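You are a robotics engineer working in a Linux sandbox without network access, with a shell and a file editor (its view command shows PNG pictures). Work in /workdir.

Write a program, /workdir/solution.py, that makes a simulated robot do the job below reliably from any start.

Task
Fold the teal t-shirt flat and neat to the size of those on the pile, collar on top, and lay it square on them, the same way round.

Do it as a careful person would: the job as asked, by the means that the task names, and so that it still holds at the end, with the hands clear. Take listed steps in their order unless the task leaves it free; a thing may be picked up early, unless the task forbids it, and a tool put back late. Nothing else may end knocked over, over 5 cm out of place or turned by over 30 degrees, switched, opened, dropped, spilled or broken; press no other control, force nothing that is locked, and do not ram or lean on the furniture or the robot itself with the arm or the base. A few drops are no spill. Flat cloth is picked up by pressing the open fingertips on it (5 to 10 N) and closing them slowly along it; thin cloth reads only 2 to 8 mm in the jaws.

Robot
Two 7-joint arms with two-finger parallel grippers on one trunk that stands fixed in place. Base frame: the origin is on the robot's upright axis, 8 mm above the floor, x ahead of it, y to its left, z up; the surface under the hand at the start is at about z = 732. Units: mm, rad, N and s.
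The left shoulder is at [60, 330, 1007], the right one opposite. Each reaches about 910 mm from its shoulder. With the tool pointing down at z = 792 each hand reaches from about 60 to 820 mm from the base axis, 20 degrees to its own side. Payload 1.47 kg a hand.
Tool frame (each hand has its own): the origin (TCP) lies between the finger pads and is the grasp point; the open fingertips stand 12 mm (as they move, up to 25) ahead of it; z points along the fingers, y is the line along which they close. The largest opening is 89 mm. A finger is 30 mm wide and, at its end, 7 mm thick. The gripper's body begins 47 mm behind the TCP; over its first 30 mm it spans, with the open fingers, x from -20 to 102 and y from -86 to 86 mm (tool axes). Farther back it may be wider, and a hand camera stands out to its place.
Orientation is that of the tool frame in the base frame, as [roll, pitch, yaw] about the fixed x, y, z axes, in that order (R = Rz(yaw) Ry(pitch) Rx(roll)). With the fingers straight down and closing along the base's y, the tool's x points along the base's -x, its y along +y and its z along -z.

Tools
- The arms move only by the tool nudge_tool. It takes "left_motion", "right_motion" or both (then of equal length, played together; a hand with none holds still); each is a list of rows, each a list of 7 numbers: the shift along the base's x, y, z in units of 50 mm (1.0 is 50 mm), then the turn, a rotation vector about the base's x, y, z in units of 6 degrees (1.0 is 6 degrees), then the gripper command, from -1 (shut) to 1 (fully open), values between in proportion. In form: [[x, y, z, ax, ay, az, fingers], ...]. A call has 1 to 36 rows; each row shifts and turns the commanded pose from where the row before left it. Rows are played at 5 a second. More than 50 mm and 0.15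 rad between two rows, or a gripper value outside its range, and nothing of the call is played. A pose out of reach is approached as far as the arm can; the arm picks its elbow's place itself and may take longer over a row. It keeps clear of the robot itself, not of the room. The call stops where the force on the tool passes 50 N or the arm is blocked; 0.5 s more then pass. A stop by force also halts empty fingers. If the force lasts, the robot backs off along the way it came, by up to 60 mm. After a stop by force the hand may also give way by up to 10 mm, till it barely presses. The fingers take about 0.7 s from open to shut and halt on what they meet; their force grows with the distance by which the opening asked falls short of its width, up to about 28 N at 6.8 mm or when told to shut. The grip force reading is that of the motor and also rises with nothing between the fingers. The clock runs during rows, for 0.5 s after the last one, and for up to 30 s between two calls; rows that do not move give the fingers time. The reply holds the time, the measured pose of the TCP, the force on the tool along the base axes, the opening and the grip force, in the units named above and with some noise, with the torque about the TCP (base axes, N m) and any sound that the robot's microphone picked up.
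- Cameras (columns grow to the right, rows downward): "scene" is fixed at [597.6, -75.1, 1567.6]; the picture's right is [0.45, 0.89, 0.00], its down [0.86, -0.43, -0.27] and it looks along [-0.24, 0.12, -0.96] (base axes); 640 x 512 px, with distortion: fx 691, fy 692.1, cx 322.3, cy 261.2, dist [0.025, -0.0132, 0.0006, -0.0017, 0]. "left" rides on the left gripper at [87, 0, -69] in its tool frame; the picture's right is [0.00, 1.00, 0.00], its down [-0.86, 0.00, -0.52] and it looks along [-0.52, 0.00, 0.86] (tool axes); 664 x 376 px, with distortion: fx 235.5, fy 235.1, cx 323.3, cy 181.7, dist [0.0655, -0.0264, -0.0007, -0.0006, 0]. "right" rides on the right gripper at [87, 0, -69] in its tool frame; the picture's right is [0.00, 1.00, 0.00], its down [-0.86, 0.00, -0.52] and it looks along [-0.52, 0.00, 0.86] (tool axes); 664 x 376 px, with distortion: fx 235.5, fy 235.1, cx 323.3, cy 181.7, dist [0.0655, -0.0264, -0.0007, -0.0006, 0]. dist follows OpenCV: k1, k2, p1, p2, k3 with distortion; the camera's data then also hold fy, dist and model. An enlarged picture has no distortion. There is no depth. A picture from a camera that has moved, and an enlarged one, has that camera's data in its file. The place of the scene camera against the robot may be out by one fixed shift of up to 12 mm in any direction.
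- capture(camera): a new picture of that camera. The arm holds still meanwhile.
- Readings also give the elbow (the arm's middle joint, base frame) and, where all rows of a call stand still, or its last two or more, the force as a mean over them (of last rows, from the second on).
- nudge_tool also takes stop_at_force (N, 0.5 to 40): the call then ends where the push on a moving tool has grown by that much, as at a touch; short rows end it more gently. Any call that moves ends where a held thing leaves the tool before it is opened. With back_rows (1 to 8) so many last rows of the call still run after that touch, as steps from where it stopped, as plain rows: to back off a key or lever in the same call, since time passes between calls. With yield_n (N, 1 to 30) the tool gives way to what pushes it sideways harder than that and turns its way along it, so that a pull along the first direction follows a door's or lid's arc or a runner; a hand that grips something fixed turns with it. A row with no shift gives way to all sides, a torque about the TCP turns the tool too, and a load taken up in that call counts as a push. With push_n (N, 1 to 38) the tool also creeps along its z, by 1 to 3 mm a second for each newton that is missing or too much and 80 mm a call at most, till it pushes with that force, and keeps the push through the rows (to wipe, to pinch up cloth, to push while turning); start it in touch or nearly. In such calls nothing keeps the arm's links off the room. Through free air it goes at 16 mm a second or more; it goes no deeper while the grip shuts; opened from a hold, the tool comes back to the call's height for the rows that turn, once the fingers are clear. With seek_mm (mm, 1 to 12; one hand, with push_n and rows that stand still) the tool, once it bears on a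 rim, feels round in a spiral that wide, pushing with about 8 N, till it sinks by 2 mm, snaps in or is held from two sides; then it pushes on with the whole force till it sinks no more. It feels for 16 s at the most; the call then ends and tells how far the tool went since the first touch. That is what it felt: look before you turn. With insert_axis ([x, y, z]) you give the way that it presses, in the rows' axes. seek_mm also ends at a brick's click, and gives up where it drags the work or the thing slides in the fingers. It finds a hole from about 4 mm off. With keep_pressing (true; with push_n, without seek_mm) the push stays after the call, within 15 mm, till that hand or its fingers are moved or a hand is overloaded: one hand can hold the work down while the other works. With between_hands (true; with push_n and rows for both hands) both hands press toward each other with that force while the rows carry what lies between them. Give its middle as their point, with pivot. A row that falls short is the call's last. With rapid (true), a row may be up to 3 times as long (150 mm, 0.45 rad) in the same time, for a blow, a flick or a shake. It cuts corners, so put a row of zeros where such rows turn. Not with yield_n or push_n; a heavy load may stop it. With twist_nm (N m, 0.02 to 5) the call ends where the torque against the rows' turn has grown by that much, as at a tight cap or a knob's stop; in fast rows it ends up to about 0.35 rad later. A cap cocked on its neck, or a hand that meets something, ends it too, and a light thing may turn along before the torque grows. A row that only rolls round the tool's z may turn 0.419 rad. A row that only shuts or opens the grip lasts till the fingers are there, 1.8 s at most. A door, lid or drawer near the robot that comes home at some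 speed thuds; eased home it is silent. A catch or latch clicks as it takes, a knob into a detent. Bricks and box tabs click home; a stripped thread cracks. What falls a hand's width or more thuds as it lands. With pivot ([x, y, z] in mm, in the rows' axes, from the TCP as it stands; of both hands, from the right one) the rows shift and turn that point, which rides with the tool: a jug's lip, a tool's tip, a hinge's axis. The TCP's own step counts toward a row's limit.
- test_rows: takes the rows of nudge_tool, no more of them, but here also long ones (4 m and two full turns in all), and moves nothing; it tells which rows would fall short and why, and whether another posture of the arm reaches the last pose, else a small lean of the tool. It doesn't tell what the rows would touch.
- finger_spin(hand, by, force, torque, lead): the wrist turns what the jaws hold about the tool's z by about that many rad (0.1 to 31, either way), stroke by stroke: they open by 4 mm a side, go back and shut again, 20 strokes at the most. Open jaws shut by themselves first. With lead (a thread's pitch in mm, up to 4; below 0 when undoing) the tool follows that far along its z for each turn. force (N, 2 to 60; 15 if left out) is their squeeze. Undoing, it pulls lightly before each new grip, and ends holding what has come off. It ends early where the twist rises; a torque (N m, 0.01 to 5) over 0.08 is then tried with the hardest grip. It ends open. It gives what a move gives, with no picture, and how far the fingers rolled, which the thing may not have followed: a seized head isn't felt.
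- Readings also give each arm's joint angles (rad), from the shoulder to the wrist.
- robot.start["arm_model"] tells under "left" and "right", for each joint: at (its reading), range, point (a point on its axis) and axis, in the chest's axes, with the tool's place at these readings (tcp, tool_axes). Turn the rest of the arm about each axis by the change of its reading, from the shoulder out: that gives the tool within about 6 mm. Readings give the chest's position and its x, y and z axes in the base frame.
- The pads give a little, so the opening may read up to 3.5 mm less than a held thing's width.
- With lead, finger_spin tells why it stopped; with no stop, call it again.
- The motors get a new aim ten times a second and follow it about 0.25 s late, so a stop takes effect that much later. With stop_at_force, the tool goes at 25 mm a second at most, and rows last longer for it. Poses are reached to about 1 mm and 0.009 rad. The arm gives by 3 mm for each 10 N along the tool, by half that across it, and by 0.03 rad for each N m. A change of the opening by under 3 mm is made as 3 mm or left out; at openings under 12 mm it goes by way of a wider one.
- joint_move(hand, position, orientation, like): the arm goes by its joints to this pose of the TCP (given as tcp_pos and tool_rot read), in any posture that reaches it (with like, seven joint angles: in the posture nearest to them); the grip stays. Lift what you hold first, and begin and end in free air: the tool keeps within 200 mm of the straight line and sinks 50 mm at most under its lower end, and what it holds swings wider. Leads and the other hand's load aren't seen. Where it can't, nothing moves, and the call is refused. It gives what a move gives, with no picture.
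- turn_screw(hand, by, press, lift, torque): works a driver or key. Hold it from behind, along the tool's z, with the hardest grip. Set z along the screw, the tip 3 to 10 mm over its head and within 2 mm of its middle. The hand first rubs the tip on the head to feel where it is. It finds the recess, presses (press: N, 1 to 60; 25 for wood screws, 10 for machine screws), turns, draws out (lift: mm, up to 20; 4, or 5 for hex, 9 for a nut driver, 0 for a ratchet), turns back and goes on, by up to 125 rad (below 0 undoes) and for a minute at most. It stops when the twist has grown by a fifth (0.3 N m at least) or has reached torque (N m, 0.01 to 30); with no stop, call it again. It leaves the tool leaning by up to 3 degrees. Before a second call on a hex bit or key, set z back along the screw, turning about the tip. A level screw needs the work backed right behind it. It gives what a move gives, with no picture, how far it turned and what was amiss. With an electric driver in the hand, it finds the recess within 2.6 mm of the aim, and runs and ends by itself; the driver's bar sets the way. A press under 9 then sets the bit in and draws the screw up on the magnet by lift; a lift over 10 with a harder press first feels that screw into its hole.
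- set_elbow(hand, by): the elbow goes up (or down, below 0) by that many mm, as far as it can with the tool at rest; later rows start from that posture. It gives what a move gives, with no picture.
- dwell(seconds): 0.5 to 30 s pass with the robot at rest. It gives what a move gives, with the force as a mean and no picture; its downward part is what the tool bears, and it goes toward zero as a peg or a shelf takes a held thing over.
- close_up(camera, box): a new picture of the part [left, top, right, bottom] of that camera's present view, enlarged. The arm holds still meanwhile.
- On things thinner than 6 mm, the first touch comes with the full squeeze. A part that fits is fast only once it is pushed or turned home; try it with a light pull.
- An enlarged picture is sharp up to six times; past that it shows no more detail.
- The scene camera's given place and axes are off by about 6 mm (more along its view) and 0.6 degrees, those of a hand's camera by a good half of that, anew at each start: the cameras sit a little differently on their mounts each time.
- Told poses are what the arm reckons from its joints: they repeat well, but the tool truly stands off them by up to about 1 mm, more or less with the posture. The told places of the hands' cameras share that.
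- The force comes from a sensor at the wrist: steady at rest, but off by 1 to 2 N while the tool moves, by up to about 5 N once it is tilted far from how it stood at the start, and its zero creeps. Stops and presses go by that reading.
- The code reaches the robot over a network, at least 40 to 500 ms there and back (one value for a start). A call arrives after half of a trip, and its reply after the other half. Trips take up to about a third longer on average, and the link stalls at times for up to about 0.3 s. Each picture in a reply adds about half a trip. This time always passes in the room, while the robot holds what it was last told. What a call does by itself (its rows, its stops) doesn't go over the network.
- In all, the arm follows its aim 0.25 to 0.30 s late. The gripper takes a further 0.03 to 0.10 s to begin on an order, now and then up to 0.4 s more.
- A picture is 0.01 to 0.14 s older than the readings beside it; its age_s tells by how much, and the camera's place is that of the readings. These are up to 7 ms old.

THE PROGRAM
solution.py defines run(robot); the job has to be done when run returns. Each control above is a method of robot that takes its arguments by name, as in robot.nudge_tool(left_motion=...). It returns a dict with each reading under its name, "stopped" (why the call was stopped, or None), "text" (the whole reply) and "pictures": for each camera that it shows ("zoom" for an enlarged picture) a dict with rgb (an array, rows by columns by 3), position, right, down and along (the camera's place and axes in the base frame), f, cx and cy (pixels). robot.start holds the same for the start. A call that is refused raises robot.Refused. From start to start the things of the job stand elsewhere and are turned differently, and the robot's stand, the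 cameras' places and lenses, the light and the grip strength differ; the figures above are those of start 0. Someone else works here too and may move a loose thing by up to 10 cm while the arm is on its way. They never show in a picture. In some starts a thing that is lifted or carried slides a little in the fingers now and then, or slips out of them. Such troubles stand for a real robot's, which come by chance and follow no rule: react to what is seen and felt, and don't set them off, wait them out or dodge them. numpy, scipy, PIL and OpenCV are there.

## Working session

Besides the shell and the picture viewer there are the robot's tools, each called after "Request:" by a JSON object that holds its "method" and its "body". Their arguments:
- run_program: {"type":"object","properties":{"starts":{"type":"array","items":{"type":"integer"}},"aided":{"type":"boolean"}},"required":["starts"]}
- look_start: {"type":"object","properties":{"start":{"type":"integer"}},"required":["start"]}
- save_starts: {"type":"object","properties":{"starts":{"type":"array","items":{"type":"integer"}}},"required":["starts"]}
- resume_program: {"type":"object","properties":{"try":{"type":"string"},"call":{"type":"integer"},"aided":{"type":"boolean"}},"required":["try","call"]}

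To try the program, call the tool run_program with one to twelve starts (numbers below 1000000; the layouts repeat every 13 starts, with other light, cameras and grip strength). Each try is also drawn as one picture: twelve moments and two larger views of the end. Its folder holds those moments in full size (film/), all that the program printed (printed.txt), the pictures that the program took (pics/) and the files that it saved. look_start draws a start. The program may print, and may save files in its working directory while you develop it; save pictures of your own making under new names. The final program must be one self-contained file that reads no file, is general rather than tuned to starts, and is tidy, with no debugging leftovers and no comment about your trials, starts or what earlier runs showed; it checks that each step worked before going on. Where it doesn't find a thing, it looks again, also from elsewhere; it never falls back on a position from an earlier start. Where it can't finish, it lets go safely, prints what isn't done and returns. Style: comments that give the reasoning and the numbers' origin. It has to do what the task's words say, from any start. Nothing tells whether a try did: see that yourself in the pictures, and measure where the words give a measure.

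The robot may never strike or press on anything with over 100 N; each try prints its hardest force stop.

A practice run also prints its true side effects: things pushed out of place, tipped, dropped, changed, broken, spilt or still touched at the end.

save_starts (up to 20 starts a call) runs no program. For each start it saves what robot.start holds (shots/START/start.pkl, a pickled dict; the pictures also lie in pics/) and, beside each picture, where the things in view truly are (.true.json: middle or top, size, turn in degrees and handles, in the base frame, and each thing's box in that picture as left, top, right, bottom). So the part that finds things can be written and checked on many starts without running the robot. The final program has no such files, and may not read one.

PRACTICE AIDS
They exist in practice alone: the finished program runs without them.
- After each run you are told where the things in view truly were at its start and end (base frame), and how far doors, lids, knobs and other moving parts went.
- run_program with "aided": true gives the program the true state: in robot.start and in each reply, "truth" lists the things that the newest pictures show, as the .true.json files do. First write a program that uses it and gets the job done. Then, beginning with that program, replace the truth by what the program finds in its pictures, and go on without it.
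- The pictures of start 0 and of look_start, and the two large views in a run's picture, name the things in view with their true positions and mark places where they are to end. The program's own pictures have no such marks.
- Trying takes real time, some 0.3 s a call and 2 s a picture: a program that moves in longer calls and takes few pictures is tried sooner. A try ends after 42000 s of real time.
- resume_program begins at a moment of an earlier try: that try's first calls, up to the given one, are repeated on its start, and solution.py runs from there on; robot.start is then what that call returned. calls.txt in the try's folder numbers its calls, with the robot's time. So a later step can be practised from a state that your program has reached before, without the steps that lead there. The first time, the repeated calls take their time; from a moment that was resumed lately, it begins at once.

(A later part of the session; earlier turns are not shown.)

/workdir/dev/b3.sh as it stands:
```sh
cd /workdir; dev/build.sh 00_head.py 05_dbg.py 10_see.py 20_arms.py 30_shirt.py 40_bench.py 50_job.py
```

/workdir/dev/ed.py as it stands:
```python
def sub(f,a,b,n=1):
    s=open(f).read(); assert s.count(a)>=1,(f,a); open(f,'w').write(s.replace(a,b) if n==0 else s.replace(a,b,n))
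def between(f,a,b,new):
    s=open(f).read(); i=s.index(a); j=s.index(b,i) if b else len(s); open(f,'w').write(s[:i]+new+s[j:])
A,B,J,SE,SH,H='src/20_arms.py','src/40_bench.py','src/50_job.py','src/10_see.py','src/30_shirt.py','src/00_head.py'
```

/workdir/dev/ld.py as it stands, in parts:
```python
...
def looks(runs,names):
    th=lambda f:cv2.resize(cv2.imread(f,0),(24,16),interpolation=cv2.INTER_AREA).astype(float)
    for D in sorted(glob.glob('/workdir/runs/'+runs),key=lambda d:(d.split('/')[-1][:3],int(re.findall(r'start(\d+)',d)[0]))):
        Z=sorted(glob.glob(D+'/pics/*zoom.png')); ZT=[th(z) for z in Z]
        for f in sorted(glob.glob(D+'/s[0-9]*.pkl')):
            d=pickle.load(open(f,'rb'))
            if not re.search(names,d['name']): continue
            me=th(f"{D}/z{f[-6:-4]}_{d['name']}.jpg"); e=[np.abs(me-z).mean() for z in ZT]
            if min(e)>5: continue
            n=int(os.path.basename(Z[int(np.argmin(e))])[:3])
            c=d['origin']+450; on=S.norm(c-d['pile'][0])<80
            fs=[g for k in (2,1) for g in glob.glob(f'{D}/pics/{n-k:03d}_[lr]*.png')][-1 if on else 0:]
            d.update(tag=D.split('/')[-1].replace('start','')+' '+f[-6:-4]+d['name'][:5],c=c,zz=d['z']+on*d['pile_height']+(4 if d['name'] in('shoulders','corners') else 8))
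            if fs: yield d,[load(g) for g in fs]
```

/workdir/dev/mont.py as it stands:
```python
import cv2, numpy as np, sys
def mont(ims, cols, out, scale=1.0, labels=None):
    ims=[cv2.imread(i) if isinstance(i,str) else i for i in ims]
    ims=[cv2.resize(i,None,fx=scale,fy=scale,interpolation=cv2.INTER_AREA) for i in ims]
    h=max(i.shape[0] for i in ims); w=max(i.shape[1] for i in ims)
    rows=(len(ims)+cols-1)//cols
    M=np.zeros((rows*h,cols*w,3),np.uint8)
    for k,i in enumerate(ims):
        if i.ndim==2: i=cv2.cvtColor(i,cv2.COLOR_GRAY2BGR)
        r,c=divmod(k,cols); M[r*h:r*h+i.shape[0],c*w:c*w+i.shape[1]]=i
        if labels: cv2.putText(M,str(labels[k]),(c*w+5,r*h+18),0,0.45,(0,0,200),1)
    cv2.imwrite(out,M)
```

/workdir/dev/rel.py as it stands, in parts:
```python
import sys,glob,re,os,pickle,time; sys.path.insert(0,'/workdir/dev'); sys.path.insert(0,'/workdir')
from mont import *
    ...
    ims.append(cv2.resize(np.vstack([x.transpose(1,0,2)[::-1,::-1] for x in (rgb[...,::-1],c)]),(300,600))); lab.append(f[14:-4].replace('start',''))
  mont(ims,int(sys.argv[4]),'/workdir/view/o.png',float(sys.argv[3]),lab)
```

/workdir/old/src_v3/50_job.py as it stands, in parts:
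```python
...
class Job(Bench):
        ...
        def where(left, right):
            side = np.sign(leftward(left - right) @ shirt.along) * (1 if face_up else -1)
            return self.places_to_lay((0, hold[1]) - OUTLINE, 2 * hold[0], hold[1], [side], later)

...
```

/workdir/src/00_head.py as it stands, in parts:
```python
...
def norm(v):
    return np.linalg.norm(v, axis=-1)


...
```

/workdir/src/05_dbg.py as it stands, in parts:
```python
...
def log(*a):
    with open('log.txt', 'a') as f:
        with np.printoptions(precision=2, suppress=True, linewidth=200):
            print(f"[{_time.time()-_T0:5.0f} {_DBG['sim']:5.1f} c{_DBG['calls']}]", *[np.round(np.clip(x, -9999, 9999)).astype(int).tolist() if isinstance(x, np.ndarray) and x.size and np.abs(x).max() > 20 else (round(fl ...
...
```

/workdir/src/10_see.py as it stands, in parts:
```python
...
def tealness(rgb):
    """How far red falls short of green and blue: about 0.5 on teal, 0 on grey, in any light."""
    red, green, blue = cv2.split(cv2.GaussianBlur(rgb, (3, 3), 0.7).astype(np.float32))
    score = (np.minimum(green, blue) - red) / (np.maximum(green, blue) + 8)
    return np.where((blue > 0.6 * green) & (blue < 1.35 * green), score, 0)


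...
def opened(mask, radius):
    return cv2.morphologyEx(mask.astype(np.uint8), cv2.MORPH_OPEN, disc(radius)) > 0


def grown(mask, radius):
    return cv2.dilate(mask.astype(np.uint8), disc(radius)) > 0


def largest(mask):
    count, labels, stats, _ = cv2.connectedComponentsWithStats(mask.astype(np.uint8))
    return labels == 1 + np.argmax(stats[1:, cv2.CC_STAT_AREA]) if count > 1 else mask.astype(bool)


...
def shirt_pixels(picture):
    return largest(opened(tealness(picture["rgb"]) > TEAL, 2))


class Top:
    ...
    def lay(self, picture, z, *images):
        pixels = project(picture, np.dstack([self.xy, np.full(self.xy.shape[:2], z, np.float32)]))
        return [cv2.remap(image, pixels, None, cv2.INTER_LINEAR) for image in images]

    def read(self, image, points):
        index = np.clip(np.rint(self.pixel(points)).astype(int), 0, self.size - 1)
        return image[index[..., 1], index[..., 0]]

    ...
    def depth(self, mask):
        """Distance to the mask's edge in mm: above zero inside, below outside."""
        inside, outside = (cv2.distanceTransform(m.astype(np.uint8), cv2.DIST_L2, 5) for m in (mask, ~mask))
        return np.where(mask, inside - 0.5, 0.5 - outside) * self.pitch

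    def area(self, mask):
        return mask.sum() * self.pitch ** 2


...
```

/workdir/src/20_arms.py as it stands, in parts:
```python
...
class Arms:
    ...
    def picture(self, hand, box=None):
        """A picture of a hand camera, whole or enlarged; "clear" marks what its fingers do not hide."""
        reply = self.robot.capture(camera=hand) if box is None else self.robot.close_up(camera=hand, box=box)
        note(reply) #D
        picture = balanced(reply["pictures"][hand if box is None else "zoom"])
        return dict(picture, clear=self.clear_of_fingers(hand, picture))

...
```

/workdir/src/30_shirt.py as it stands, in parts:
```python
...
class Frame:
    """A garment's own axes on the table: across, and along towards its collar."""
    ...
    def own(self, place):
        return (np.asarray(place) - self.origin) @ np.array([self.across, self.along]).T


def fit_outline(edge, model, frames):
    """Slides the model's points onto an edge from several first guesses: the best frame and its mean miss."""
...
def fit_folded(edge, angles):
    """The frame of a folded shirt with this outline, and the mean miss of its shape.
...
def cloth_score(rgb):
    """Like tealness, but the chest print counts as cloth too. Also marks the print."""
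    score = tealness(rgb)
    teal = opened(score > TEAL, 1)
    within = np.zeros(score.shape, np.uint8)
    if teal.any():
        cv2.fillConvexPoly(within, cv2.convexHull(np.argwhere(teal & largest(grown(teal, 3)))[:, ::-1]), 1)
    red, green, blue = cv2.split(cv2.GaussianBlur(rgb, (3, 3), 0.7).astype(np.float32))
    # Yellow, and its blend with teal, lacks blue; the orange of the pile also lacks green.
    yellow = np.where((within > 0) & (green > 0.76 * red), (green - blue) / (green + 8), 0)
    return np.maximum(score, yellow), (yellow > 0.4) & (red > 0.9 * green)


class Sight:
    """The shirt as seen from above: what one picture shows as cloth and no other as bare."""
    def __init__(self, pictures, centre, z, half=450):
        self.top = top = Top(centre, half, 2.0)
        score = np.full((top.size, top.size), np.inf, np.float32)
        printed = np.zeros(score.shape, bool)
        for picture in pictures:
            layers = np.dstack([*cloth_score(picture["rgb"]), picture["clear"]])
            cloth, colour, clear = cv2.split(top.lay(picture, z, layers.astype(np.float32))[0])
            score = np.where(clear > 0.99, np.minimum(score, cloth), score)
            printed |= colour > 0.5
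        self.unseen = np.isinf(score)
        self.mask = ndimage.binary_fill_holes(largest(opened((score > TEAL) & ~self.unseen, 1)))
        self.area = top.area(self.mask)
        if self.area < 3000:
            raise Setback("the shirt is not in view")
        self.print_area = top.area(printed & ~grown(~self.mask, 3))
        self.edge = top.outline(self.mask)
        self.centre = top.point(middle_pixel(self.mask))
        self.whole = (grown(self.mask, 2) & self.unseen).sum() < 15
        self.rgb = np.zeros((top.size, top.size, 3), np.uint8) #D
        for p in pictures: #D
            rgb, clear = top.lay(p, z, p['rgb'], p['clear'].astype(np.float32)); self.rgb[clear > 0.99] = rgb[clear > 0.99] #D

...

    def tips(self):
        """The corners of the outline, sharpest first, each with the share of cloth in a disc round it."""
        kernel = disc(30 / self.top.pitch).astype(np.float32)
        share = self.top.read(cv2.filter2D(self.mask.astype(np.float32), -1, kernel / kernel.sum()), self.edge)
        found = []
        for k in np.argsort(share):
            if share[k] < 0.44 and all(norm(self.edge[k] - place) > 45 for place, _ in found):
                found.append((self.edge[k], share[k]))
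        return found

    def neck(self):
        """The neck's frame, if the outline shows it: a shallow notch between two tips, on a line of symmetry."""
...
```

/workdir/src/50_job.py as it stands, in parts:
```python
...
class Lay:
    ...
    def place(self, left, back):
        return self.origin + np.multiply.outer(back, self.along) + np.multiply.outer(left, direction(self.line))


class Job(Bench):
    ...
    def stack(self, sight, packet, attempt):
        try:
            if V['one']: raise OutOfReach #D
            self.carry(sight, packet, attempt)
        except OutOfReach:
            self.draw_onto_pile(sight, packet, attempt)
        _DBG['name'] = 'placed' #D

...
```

View /workdir/runs/033_start200/pics/107_right.png

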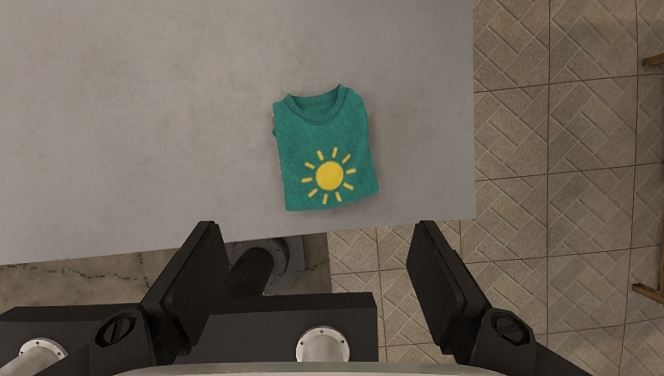

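```bash
cd /workdir && python3 - <<'E'
import sys; sys.path.insert(0,'dev')
from ld import *
for d,ps in looks('033_start200','placed|spun'):
    p=ps[-1]; m=S.shirt_pixels(p); h=S.ndimage.binary_fill_holes(m)&~m
    print(d['tag'],m.sum(),h.sum(),S.opened(h,3).sum(),p['position'])
E
cat runs/033_start200/pics/107_right.json; grep -n -A3 "look spun" runs/033_start200/log.txt | cut -c1-100; sed -n 72,96p runs/033_start200/calls.txt | tr '\n' ';'
```

```text
033_200 09spun 5886 0 0 [ 461.9 -200.5 1266.6]
033_200 10place 8814 0 0 [ 530.4 -345.7 1265.9]
{"position": [530.4, -345.7, 1265.9], "right": [-0.0385, -0.9992, 0.0012], "down": [-0.9917, 0.0384, 0.1224], "along": [-0.1224, 0.0036, -0.9925], "f": 235.5, "cx": 323.3, "cy": 181.7, "fy": 235.1, "dist": [0.0655, -0.0264, -0.0007, -0.0006, 0], "model": "radial", "age_s": 0.042}128:[ 2113 163.2 c76] look spun 40408.0 2960.0 True
129-[ 2113 163.2 c77] pile moved? 0.0 0.0
130-[ 2113 163.2 c77] size [193, 231] 2.87 2960.0 0.91
131-[ 2113 163.2 c77] packet 230.7 193.0 -4.13
72 161.5 s nudge_tool;73 161.6 s capture;74 163.2 s nudge_tool;75 163.3 s capture;76 163.5 s capture;77 163.8 s close_up;78 164.6 s test_rows;79 168.3 s nudge_tool;80 173.9 s nudge_tool;81 174.1 s capture;82 177.2 s nudge_tool;83 182.0 s nudge_tool;84 184.1 s nudge_tool;85 184.2 s capture;86 184.5 s close_up;87 192.5 s nudge_tool;88 200.3 s nudge_tool;89 203.2 s nudge_tool;90 204.6 s nudge_tool;91 204.8 s capture;92 205.0 s close_up;93 206.5 s nudge_tool;94 206.7 s capture;95 206.9 s close_up;96 208.5 s nudge_tool;
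```

```bash
cd /workdir && cat > /tmp/p.py <<'E'
import sys; sys.path.insert(0,'/workdir/dev')
from ld import *
ims=[];o=[]
for runs in ('029_start1','029_start10','029_start36','032_start7','032_start101','032_start62','033_*'):
  for d,ps in looks(runs,'placed|patted' if runs[:3]!='032' else 'patted'):
    p=ps[-1]; m=S.shirt_pixels(p); t=S.tealness(p['rgb']); sc,_=S.cloth_score(p['rgb']); y=(sc>0.15)&(t<0)&(p['rgb'][...,0]>0.9*p['rgb'][...,1]); y=S.largest(S.opened(y,3))
    s=S.Sight(ps,d['c'],d['zz'],150); top=s.top
    g=np.log(p['rgb'][...,1:].mean(2,dtype=np.float32)+8); sh,pr=top.lay(p,d['zz'],g,((t<0.6*np.median(t[m]))).astype(np.float32))
    inner=s.mask&~S.grown((pr>0.1)|~s.mask,2)
    B=lambda im,k:cv2.GaussianBlur(im*inner,(0,0),k)/(cv2.GaussianBlur(inner.astype(np.float32),(0,0),k)+1e-6)
    dark=(B(sh,5)-B(sh,1))*inner
    fr,miss=S.fit_folded(s.edge,[d['pile'][1]]); own=fr.own(top.xy)
    zone=inner&(top.depth(s.mask)>14)&(S.norm(own-(0,112))>72)
    disc=top.lay(p,d['zz']+10,y.astype(np.float32))[0]>0.5
    o.append(f"{d['tag']} t{np.median(t[m]):.2f} y{np.median(sc[y]):.2f} dark {[int(top.area(zone&(dark>k))) for k in (.05,.08,.12)]} sun {own[disc].mean(0).round()} {int(top.area(disc))} {np.ptp(own[disc],axis=0).round()}")
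    im=cv2.cvtColor(np.uint8(np.clip(128-dark*900,0,255)),cv2.COLOR_GRAY2BGR); im[zone&(dark>.08)]=(0,0,255); im=cv2.resize(np.ascontiguousarray(im.transpose(1,0,2)[::-1,::-1]),None,fx=1.4,fy=1.4); cv2.putText(im,d['tag'],(2,12),0,.45,(255,255,0)); ims.append(im)
print('\n'.join(o))
ims+=[0*ims[0]]*(-len(ims)%9); cv2.imwrite('/workdir/view/o.png',np.vstack([np.hstack(ims[i:i+9]) for i in range(0,len(ims),9)]))
E
python3 /tmp/p.py
```

```text
numpy/_core/fromnumeric.py:3860: RuntimeWarning: Mean of empty slice.
  return _methods._mean(a, axis=axis, dtype=dtype,
numpy/_core/_methods.py:144: RuntimeWarning: invalid value encountered in divide
  ret = ret.dtype.type(ret / rcount)
/tmp/p.py:15: RuntimeWarning: Mean of empty slice.
  o.append(f"{d['tag']} t{np.median(t[m]):.2f} y{np.median(sc[y]):.2f} dark {[int(top.area(zone&(dark>k))) for k in (.05,.08,.12)]} sun {own[disc].mean(0).round()} {int(top.area(disc))} {np.ptp(own[disc],axis=0).round()}")
numpy/_core/_methods.py:136: RuntimeWarning: invalid value encountered in divide
  ret = um.true_divide(
Traceback (most recent call last):
  File "/tmp/p.py", line 15, in <module>
    o.append(f"{d['tag']} t{np.median(t[m]):.2f} y{np.median(sc[y]):.2f} dark {[int(top.area(zone&(dark>k))) for k in (.05,.08,.12)]} sun {own[disc].mean(0).round()} {int(top.area(disc))} {np.ptp(own[disc],axis=0).round()}")
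                                                                                                                                                                                             ~~~~~~^^^^^^^^^^^^^^^^^^
ValueError: zero-size array to reduction operation maximum which has no identity
```

View /workdir/view/o.png

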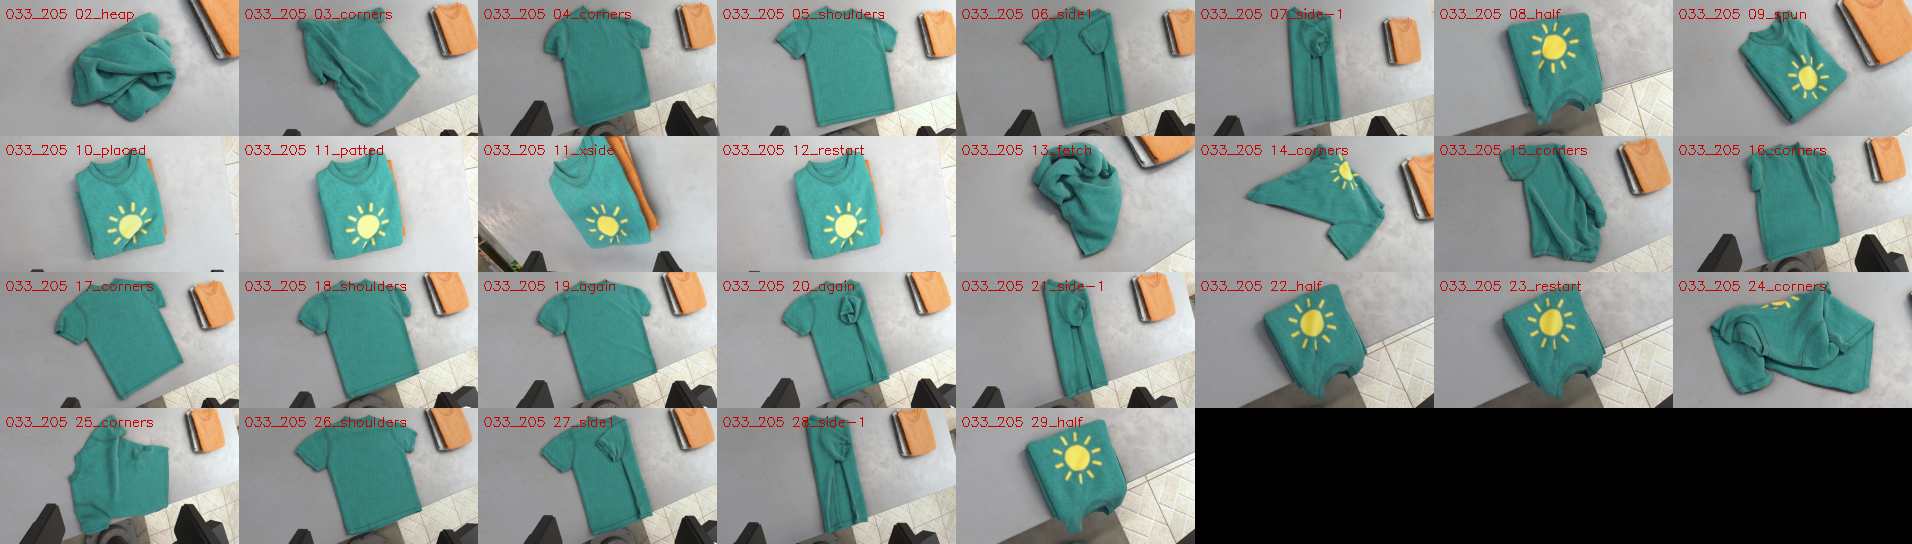

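```bash
cd /workdir && sed -i 's/&(t<0)&/\&(t<0.05)\&/' /tmp/p.py && python3 /tmp/p.py 2>&1 | tail -32
```

```text
029_1 12place t0.48 y0.63 dark [668, 352, 116] sun [ -5. -51.] 2008 [48. 51.]
029_10 10place t0.50 y0.50 dark [372, 80, 36] sun [ 15. -54.] 2204 [54. 53.]
029_36 22place t0.50 y0.56 dark [564, 192, 24] sun [ 13. -60.] 2060 [55. 50.]
032_7 14patte t0.51 y0.60 dark [12, 0, 0] sun [  2. -56.] 2368 [53. 54.]
032_7 29patte t0.51 y0.62 dark [1436, 924, 556] sun [  7. -66.] 2232 [50. 56.]
032_101 25patte t0.48 y0.62 dark [1472, 716, 204] sun [ 25. -65.] 2164 [54. 52.]
032_62 16patte t0.50 y0.64 dark [184, 16, 0] sun [  2. -46.] 2412 [55. 55.]
033_200 10place t0.49 y0.64 dark [140, 0, 0] sun [  2. -52.] 2368 [54. 54.]
033_200 11patte t0.49 y0.63 dark [56, 0, 0] sun [  1. -52.] 2412 [54. 56.]
033_201 10place t0.50 y0.59 dark [4, 0, 0] sun [  5. -53.] 2564 [56. 56.]
033_201 11patte t0.50 y0.58 dark [0, 0, 0] sun [  5. -53.] 2544 [57. 56.]
033_202 11place t0.49 y0.55 dark [376, 8, 0] sun [ -6. -50.] 2444 [55. 55.]
033_202 12patte t0.50 y0.54 dark [160, 20, 4] sun [ -7. -49.] 2372 [55. 54.]
033_204 10place t0.52 y0.53 dark [156, 0, 0] sun [  5. -55.] 2288 [53. 54.]
033_204 11patte t0.52 y0.52 dark [160, 0, 0] sun [  5. -54.] 2244 [52. 55.]
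033_205 10place t0.49 y0.40 dark [412, 232, 132] sun [ 13. -53.] 2152 [54. 53.]
033_205 11patte t0.50 y0.37 dark [180, 52, 8] sun [ 10. -51.] 2152 [51. 55.]
033_206 30place t0.48 y0.60 dark [76, 0, 0] sun [  1. -57.] 2228 [53. 53.]
033_206 31patte t0.48 y0.57 dark [160, 0, 0] sun [ -1. -57.] 2380 [54. 56.]
033_207 10place t0.50 y0.53 dark [296, 104, 8] sun [ -3. -49.] 2292 [55. 52.]
033_207 11patte t0.50 y0.52 dark [32, 0, 0] sun [ -5. -50.] 2352 [54. 55.]
033_208 11place t0.49 y0.49 dark [8, 0, 0] sun [  6. -50.] 2468 [55. 55.]
033_208 12patte t0.50 y0.48 dark [4, 0, 0] sun [  6. -50.] 2392 [55. 55.]
033_209 10place t0.49 y0.50 dark [0, 0, 0] sun [ -4. -51.] 2552 [55. 56.]
033_209 11patte t0.48 y0.48 dark [0, 0, 0] sun [ -3. -51.] 2380 [54. 54.]
033_211 12place t0.45 y0.32 dark [288, 40, 0] sun [  5. -55.] 2232 [51. 53.]
033_211 24place t0.45 y0.27 dark [4220, 2924, 1612] sun [ 10. -81.] 2152 [54. 51.]
```

View /workdir/view/o.png

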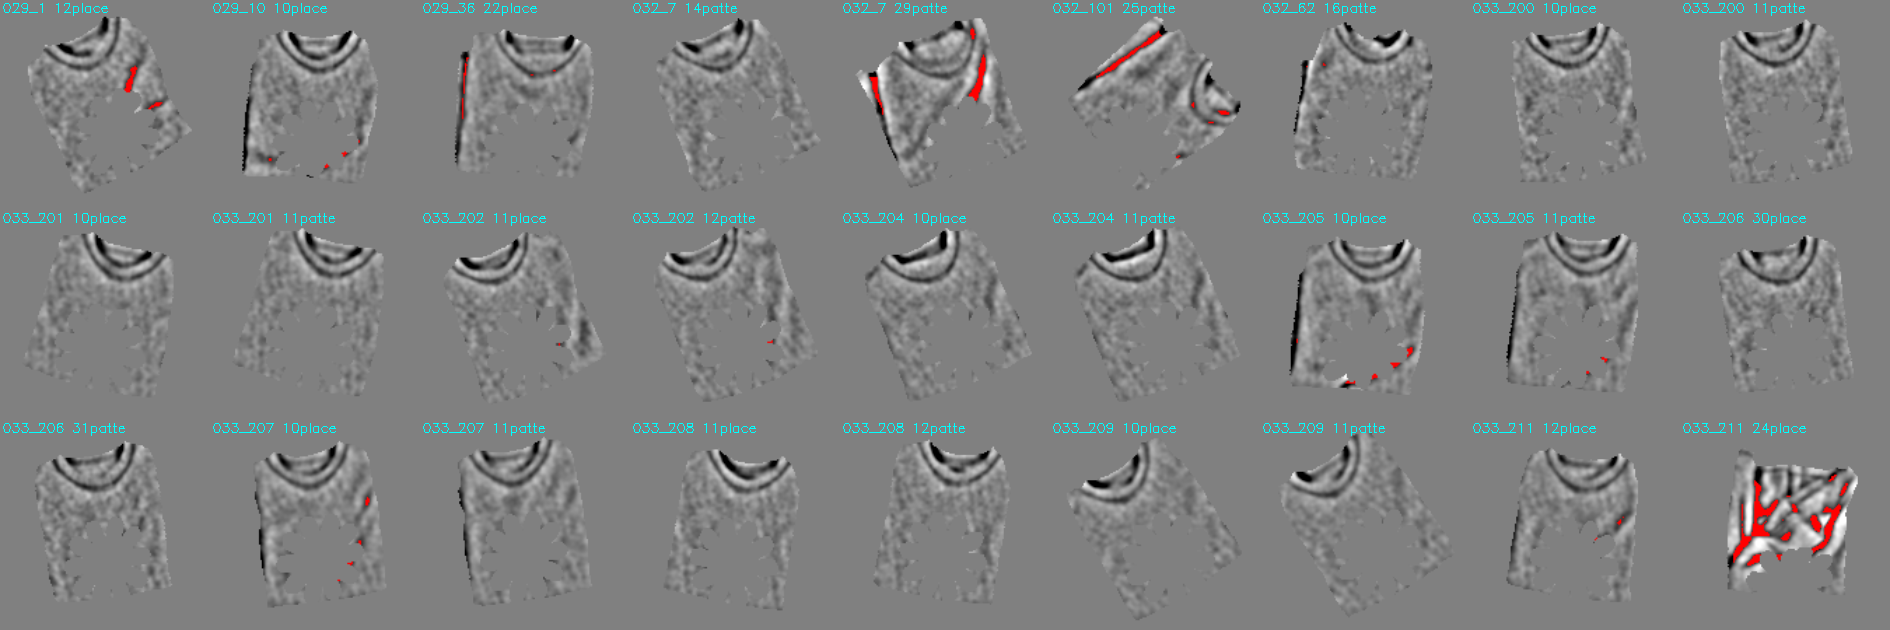

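```bash
cd /workdir && python3 - <<'E'
import sys; sys.path.insert(0,'dev')
from ed import *
sub(SH,'''    return np.maximum(score, yellow), (yellow > 0.4) & (red > 0.9 * green)
''','''    burnt_out = green > 215  # there the print pales
    return np.maximum(score, yellow), (yellow > np.where(burnt_out, 0.15, 0.4)) & (red > 0.9 * green)


def shadow_lines(rgb, cloth):
    """By what share plain teal cloth is darker than that within 1 cm, on a grid of 2 mm."""
    plain = ~grown(~cloth | (tealness(rgb) < 0.33), 2)
    shade = np.log(rgb[..., 1:].mean(2, dtype=np.float32) + 8)
    near, round_about = (cv2.GaussianBlur(shade * plain, (0, 0), sigma)
                         / (cv2.GaussianBlur(np.float32(plain), (0, 0), sigma) + 1e-6) for sigma in (1, 5))
    return (round_about - near) * plain
''')
sub(SH,'''        printed = np.zeros(score.shape, bool)
''','''        printed, self.shadow = np.zeros(score.shape, bool), np.zeros(score.shape)
''')
sub(SH,'''            printed |= colour > 0.5
''','''            printed |= colour > 0.5
            self.shadow = np.maximum(self.shadow, shadow_lines(top.lay(picture, z, picture["rgb"])[0], clear > 0.99))
''')
sub(SH,'''    def tips(self):''','''    def creases(self, margin):
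        """The places, this far inside the outline, where a fold or an edge casts a shadow.

        The mottle of the knit stays under 8 %."""
        return self.top.xy[(self.shadow > 0.08) & (self.top.depth(self.mask) > margin)]

    def tips(self):''')
E
bash dev/b3.sh; cat > /tmp/p.py <<'E'
import sys; sys.path.insert(0,'/workdir/dev')
from ld import *
ims=[];o=[]
for runs in ('029_start1','032_*','033_*'):
  L=list(looks(runs,'shoulders|side|again'))
  for (d,ps),(e,_) in zip(L,L[1:]):
    if d['name']!='shoulders' or e['name']=='shoulders' or int(e['tag'].split()[1][:2])>int(d['tag'].split()[1][:2])+2: continue
    s=S.Sight(ps,d['c'],d['zz']); top=s.top; n=s.neck()
    if not n: continue
    fr,miss=S.fit_outline(s.edge,S.BODY_TRACE,[S.Frame(n.place((0,-427)),n.angle)])
    c=fr.own(s.creases(16)); k=((c[:,1]>35)&(c[:,1]<390)&((abs(c[:,0])<120)|(c[:,1]<230))).sum()*4
    uv=np.stack(np.meshgrid(np.arange(-260,260,2.5),np.arange(450,-20,-2.5)),-1); dark=top.read(s.shadow,fr.place(uv))
    im=cv2.cvtColor(np.uint8(np.clip(200-dark*1500,0,255)*top.read(s.mask,fr.place(uv))),cv2.COLOR_GRAY2BGR); im[dark>.08]=(0,0,255); cv2.putText(im,d['tag'][:-5]+f' {miss:.1f} {k}',(2,12),0,.45,(255,255,0)); ims.append(im)
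ims+=[0*ims[0]]*(-len(ims)%9); cv2.imwrite('/workdir/view/o.png',np.vstack([np.hstack(ims[i:i+9]) for i in range(0,len(ims),9)]))
for runs in ('029_start1','032_*','033_*'):
  for d,ps in looks(runs,'spun|patted'):
    s=S.Sight(ps,d['c'],d['zz']); fr,miss=S.fit_folded(s.edge,[d['pile'][1]])
    o.append(d['tag'][2:-3]+' '+'/'.join(str((S.norm(fr.own(s.creases(m))-(0,112))>75).sum()*4) for m in (15,30)))
print(', '.join(o))
E
python3 /tmp/p.py 2>&1 | tail
```

```text
1710 solution.py
9_1 11s 728/576, 2_0 10s 68/0, 2_0 14pa 0/0, 2_7 10s 0/0, 2_7 14pa 0/0, 2_7 25s 616/40, 2_7 29pa 888/404, 2_14 10s 0/0, 2_14 14pa 28/28, 2_27 10s 0/0, 2_27 14pa 0/0, 2_29 19s 296/20, 2_29 23pa 16/12, 2_34 32s 588/340, 2_34 36pa 260/36, 2_62 11s 8/8, 2_62 16pa 16/4, 2_75 10s 8/8, 2_75 14pa 0/0, 2_101 20s 800/492, 2_101 25pa 676/32, 3_200 09s 48/48, 3_200 11pa 0/0, 3_201 09s 20/20, 3_201 11pa 0/0, 3_202 10s 4/0, 3_202 12pa 24/24, 3_204 09s 92/0, 3_204 11pa 0/0, 3_205 09s 520/500, 3_205 11pa 68/68, 3_206 29s 332/84, 3_206 31pa 0/0, 3_207 09s 252/236, 3_207 11pa 0/0, 3_208 10s 0/0, 3_208 12pa 0/0, 3_209 09s 0/0, 3_209 11pa 0/0, 3_211 11s 152/144, 3_211 21s 4752/3792
```

View /workdir/view/o.png

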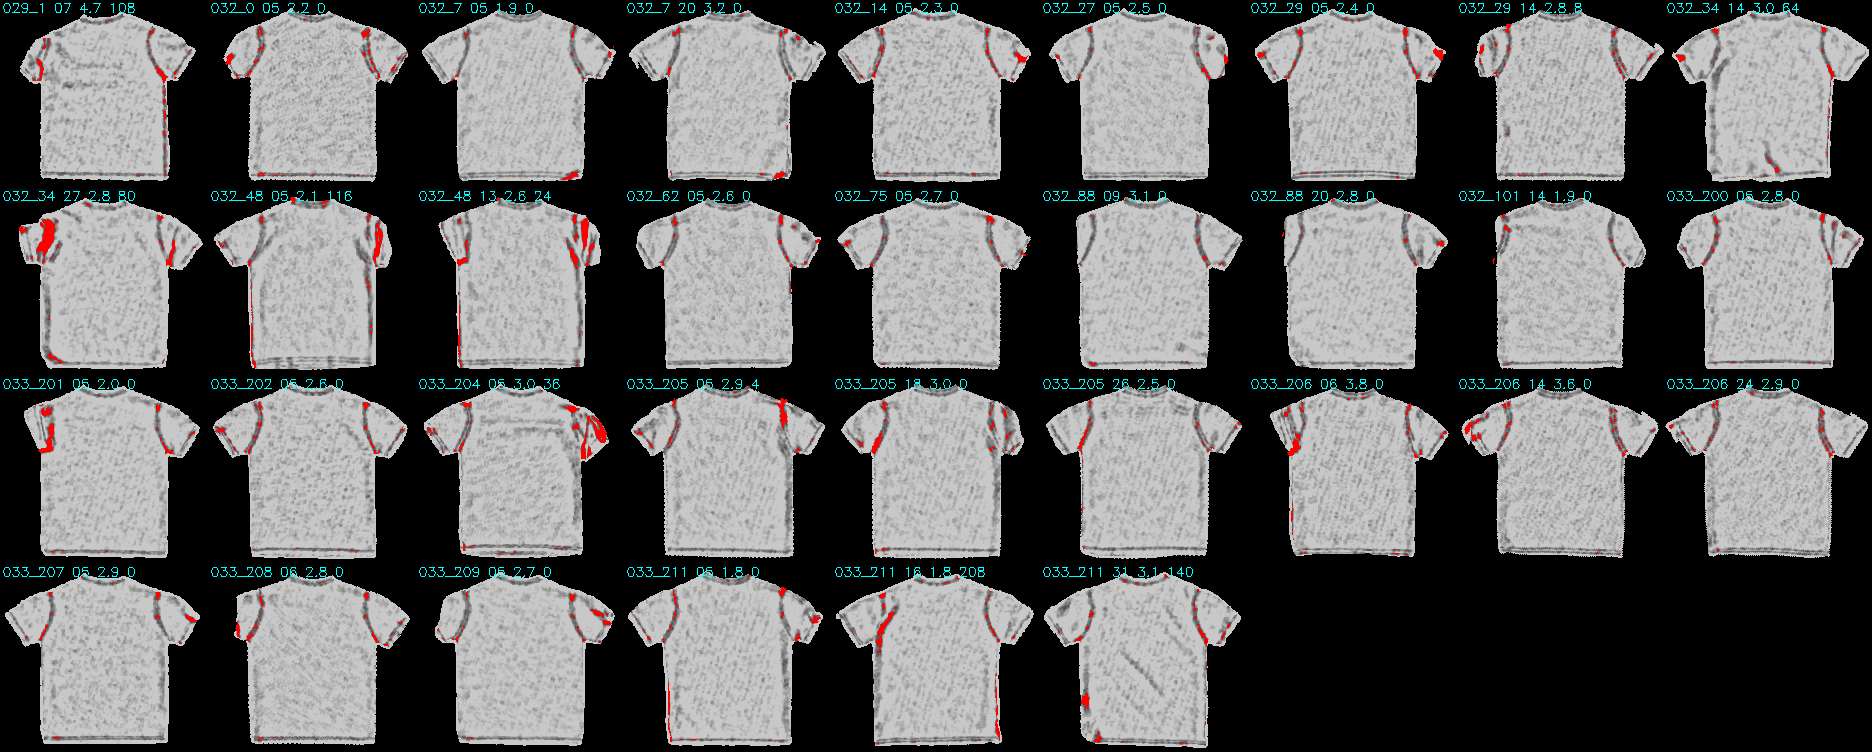

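```bash
cd /workdir && for s in 206 211; do grep -E "\] (lay |side |widths|grips|no way|restart|flat\?)" runs/033_start$s/log.txt | sed -E "s/^\[[^]]*\] //; s/, /,/g; s/'(l|r)(eft|ight)'/\1/g" | awk '/^lay /{l=$0;next} /^flat/{f=l" "$0; on=0; next} /^side/{if(f)print f; f=""; on=1} /^restart/{on=0;print} on' | uniq | tr '\n' ';' | sed 's/restart[^;]*;/\n/g' ; echo; echo; done; python3 - <<'E'
import sys,glob; sys.path.insert(0,'dev')
from mont import *
import re,os
fs=[glob.glob(f'runs/033_start{s}/z{n:02d}*.jpg')[0] for s,ns in ((206,(7,8,15,16,25,26)),(211,(31,32,33))) for n in ns]
mont(fs,3,'view/o.png',0.8,[f.split('/')[-2][9:]+' '+os.path.basename(f)[1:-4] for f in fs])
E
```

```text
lay [665,264] 90.0 [-1.  0.] 302.43 flat? 3.82 205.19 24.77 135972.0 42.5;side [236,297];side [155,45];grips 0.89 [(l,-1,0,28),(r,-1,0,18)];widths 4.8 426.36 [[74,82,83,84,87],[152,155,155,188,160]];side [-205,343];side [-151,45];grips 2.3 [(l,-5,0,28),(r,40,36,59)];widths 9.26 424.3 [[82,89,87,89,93],[-14,74,89,93,88]];widths 9.15 422.6 [[84,90,87,87,90],[-20,72,90,95,91]];
lay [365,204] 110.0 [0.94 0.34] 293.84 flat? 3.61 244.4 65.69 142848.0 17.5;side [241,308];side [159,45];grips 1.59 [(r,39,29,45),(l,24,0,28)];widths 3.66 424.73 [[86,83,85,85,87],[152,155,154,241,166]];side [-238,303];side [-155,45];grips 1.98 [(r,70,-6,23),(l,24,0,28)];widths 6.17 426.66 [[85,84,86,86,87],[86,80,76,69,65]];widths 2.75 426.27 [[90,88,89,88,87],[81,76,73,68,65]];
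lay [365,204] 110.0 [0.94 0.34] 294.72 flat? 2.93 248.79 83.89 143104.0 17.5;side [246,314];side [158,45];grips 1.59 [(r,38,30,45),(l,23,0,28)];widths 4.4 431.81 [[84,83,82,85,87],[146,153,156,241,165]];side [-245,310];side [-147,45];no way [0,36] 0 0;side [-245,310];no way [0] 0 0;side [-208,270];grips 0.31 [(l,22,0,28)];widths 4.94 429.44 [[91,89,86,87,86],[98,119,87,86,86]];widths 3.55 430.5 [[91,90,88,89,89],[90,119,85,84,83]];side [-84,295];side [-82,270];side [-138,53];grips 0.43 [(l,21,0,28)];widths 3.55 430.16 [[89,88,86,86,87],[81,89,88,86,86]];grips 1.23 [(l,90,0,0),(r,-67,-6,18)];grips 0.89 [(r,15,0,14),(l,15,0,14)];

lay [619,6] 90.0 [-1.  0.] 300.4 flat? 1.81 235.05 0.0 146144.0 82.5;side [229,304];side [157,45];grips 0.63 [(r,-1,0,26),(l,-1,0,28)];widths 1.65 433.69 [[88,91,88,88,86],[152,154,160,238,174]];side [-244,313];side [-156,45];grips 0.72 [(l,-1,0,24),(r,-1,0,28)];widths 1.82 435.67 [[89,91,87,87,85],[87,91,87,87,85]];grips 1.17 [(r,-91,0,0),(l,88,0,0)];widths 1.86 440.91 [[91,92,88,85,86],[87,90,90,89,84]];grips 1.24 [(r,-90,0,0),(l,89,-6,5)];widths 2.21 442.23 [[91,92,88,85,86],[86,91,90,87,85]];grips 1.35 [(r,-90,0,0),(l,89,-11,12)];grips 1.05 [(r,-14,0,14),(l,-13,5,24)];
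lay [319,6] 90.0 [1. 0.] 304.92 flat? 1.77 243.14 0.0 145272.0 57.5;side [239,315];side [158,45];no way [48,48] 854 16;side [239,315];grips 0.09 [(l,-3,0,28)];widths 3.55 428.53 [[113,106,92,90,85],[156,159,161,243,159]];side [-249,314];side [-157,45];grips 0.84 [(r,-3,0,28),(l,-3,12,30)];widths 9.15 432.91 [[97,94,85,88,89],[172,170,168,235,179]];widths 2.68 432.67 [[97,94,84,87,88],[171,171,168,235,180]];side [-241,321];side [-171,53];grips 0.84 [(r,0,0,28),(l,0,12,30)];widths 2.37 433.63 [[93,91,82,86,86],[85,87,90,88,84]];grips 1.29 [(l,68,0,0),(r,-68,0,0)];grips 1.31 [(r,5,0,14),(l,5,0,27)];grips 1.87 [(r,0,-11,18),(l,9,17,28)];
lay [319,6] 90.0 [1. 0.] 300.4 flat? 3.13 241.07 0.0 147536.0 62.5;side [238,307];side [159,45];grips 0.85 [(r,2,0,28),(l,2,0,27)];widths 2.74 434.85 [[88,90,93,92,90],[152,158,162,247,177]];side [-244,306];side [-157,45];grips 1.69 [(l,-132,0,28),(r,1,0,27)];widths 3.76 433.14 [[86,86,88,87,85],[87,87,78,75,67]];widths 1.63 433.23 [[86,87,90,88,86],[86,86,77,74,66]];
```

View /workdir/view/o.png

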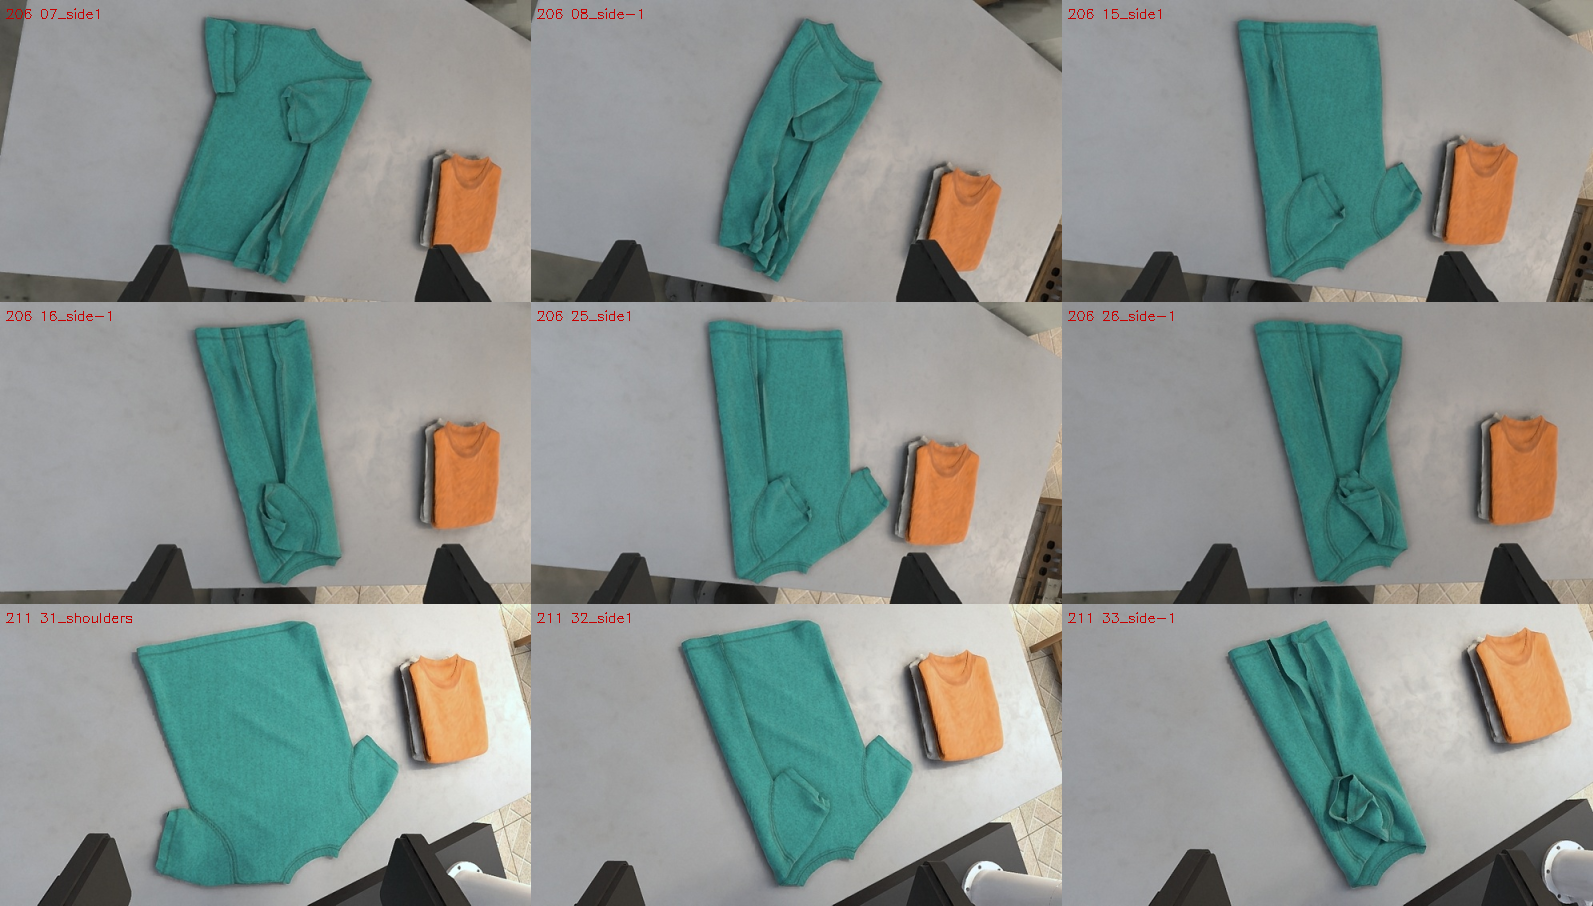

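```bash
cd /workdir && cat > dev/sf.py <<'E'
import sys,glob,re,numpy as np
rows=[]
for f in sorted(sum((glob.glob(f'/workdir/runs/{a}/log.txt') for a in sys.argv[1:]),[])):
    sides=[];g=None;n=0
    for l in open(f):
        l=l.split('] ',1)[-1]
        if l.startswith('lay '): line=float(l.split('] ')[1].split()[0]); near=not l.split('[')[2].startswith('-'); n=0
        if l.startswith('side '): sides.append(eval(l[5:]))
        if l.startswith('no way'): sides=[]
        if l.startswith('grips') and sides: g=(eval(l[l.index('['):]),sides); sides=[]
        if l.startswith('widths') and g:
            w=eval(l[l.index('['):]); gr,sd=g; g=None
            if len(gr)<2: continue
            k=0 if sd[-1][0]>0 else 1; second=w[1-k][3]<130
            if min(w[k])>140: continue
            off=[int((x[1]-(line-90)+90)%180-90) for x in gr]
            rows.append((max(map(abs,off)),f"{f.split('/')[-2].replace('start','')} {'N' if near else 'F'}{1+second} cuff{abs(sd[-2][0])} off{off} lean{[x[2] for x in gr]} end{[x[3] for x in gr]} {w[k]}".replace(', ',',')))
rows.sort()
print('\n'.join(r for o,r in rows if o>10))
W=np.array([eval(r.split()[-1]) for o,r in rows if o<=10]); print(len(W),W.mean(0).round(),W.std(0).round(1),W.min(0),W.max(0))
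print('\n'.join(r for o,r in rows if o<=10 and min(eval(r.split()[-1]))<78))
E
python3 dev/sf.py '029_*' '032_*' '033_*'
```

```text
032_34 N1 cuff236 off[13,-1] lean[41,24] end[55,43] [93,92,89,88,89]
032_34 N1 cuff247 off[13,-1] lean[41,18] end[55,42] [77,82,82,85,89]
029_4 F1 cuff224 off[-14,0] lean[29,6] end[45,29] [86,89,86,87,88]
033_206 N1 cuff246 off[18,3] lean[30,0] end[45,28] [84,83,82,85,87]
033_206 N1 cuff241 off[19,4] lean[29,0] end[45,28] [86,83,85,85,87]
032_34 N2 cuff213 off[-1,28] lean[0,35] end[28,46] [80,86,90,91,87]
029_36 N1 cuff244 off[-16,-31] lean[0,30] end[28,41] [87,91,90,91,87]
032_88 F2 cuff158 off[-31,0] lean[18,0] end[54,28] [88,90,86,101,72]
029_36 F2 cuff243 off[-32,-18] lean[18,-12] end[46,27] [93,90,91,87,82]
032_101 F2 cuff153 off[-32,-1] lean[18,0] end[52,28] [89,90,91,115,81]
032_88 F2 cuff154 off[-32,-2] lean[24,0] end[53,28] [83,89,90,112,74]
033_206 F2 cuff205 off[-5,40] lean[0,36] end[28,59] [-14,74,89,93,88]
032_34 N2 cuff233 off[-1,44] lean[0,35] end[28,40] [16,66,89,90,86]
032_29 N2 cuff213 off[-1,-45] lean[0,29] end[28,53] [100,94,89,84,80]
029_23 F2 cuff170 off[-16,46] lean[-6,18] end[21,50] [80,86,90,86,83]
032_7 N2 cuff246 off[0,-46] lean[0,29] end[28,53] [98,92,87,88,85]
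029_23 F2 cuff166 off[0,47] lean[0,18] end[24,51] [66,79,84,91,81]
033_211 N2 cuff244 off[48,1] lean[0,0] end[28,27] [87,87,78,75,67]
033_206 N2 cuff238 off[50,4] lean[-6,0] end[23,28] [86,80,76,69,65]
61 [88. 89. 89. 88. 87.] [5.2 3.8 3.8 3.1 3.8] [68 80 78 78 77] [98 98 98 94 97]
033_202 F2 cuff236 off[0,0] lean[6,0] end[28,28] [68,80,88,93,89]
032_62 F1 cuff227 off[-1,-1] lean[0,0] end[27,28] [81,81,80,78,77]
033_206 F1 cuff236 off[-1,-1] lean[0,0] end[28,18] [74,82,83,84,87]
```

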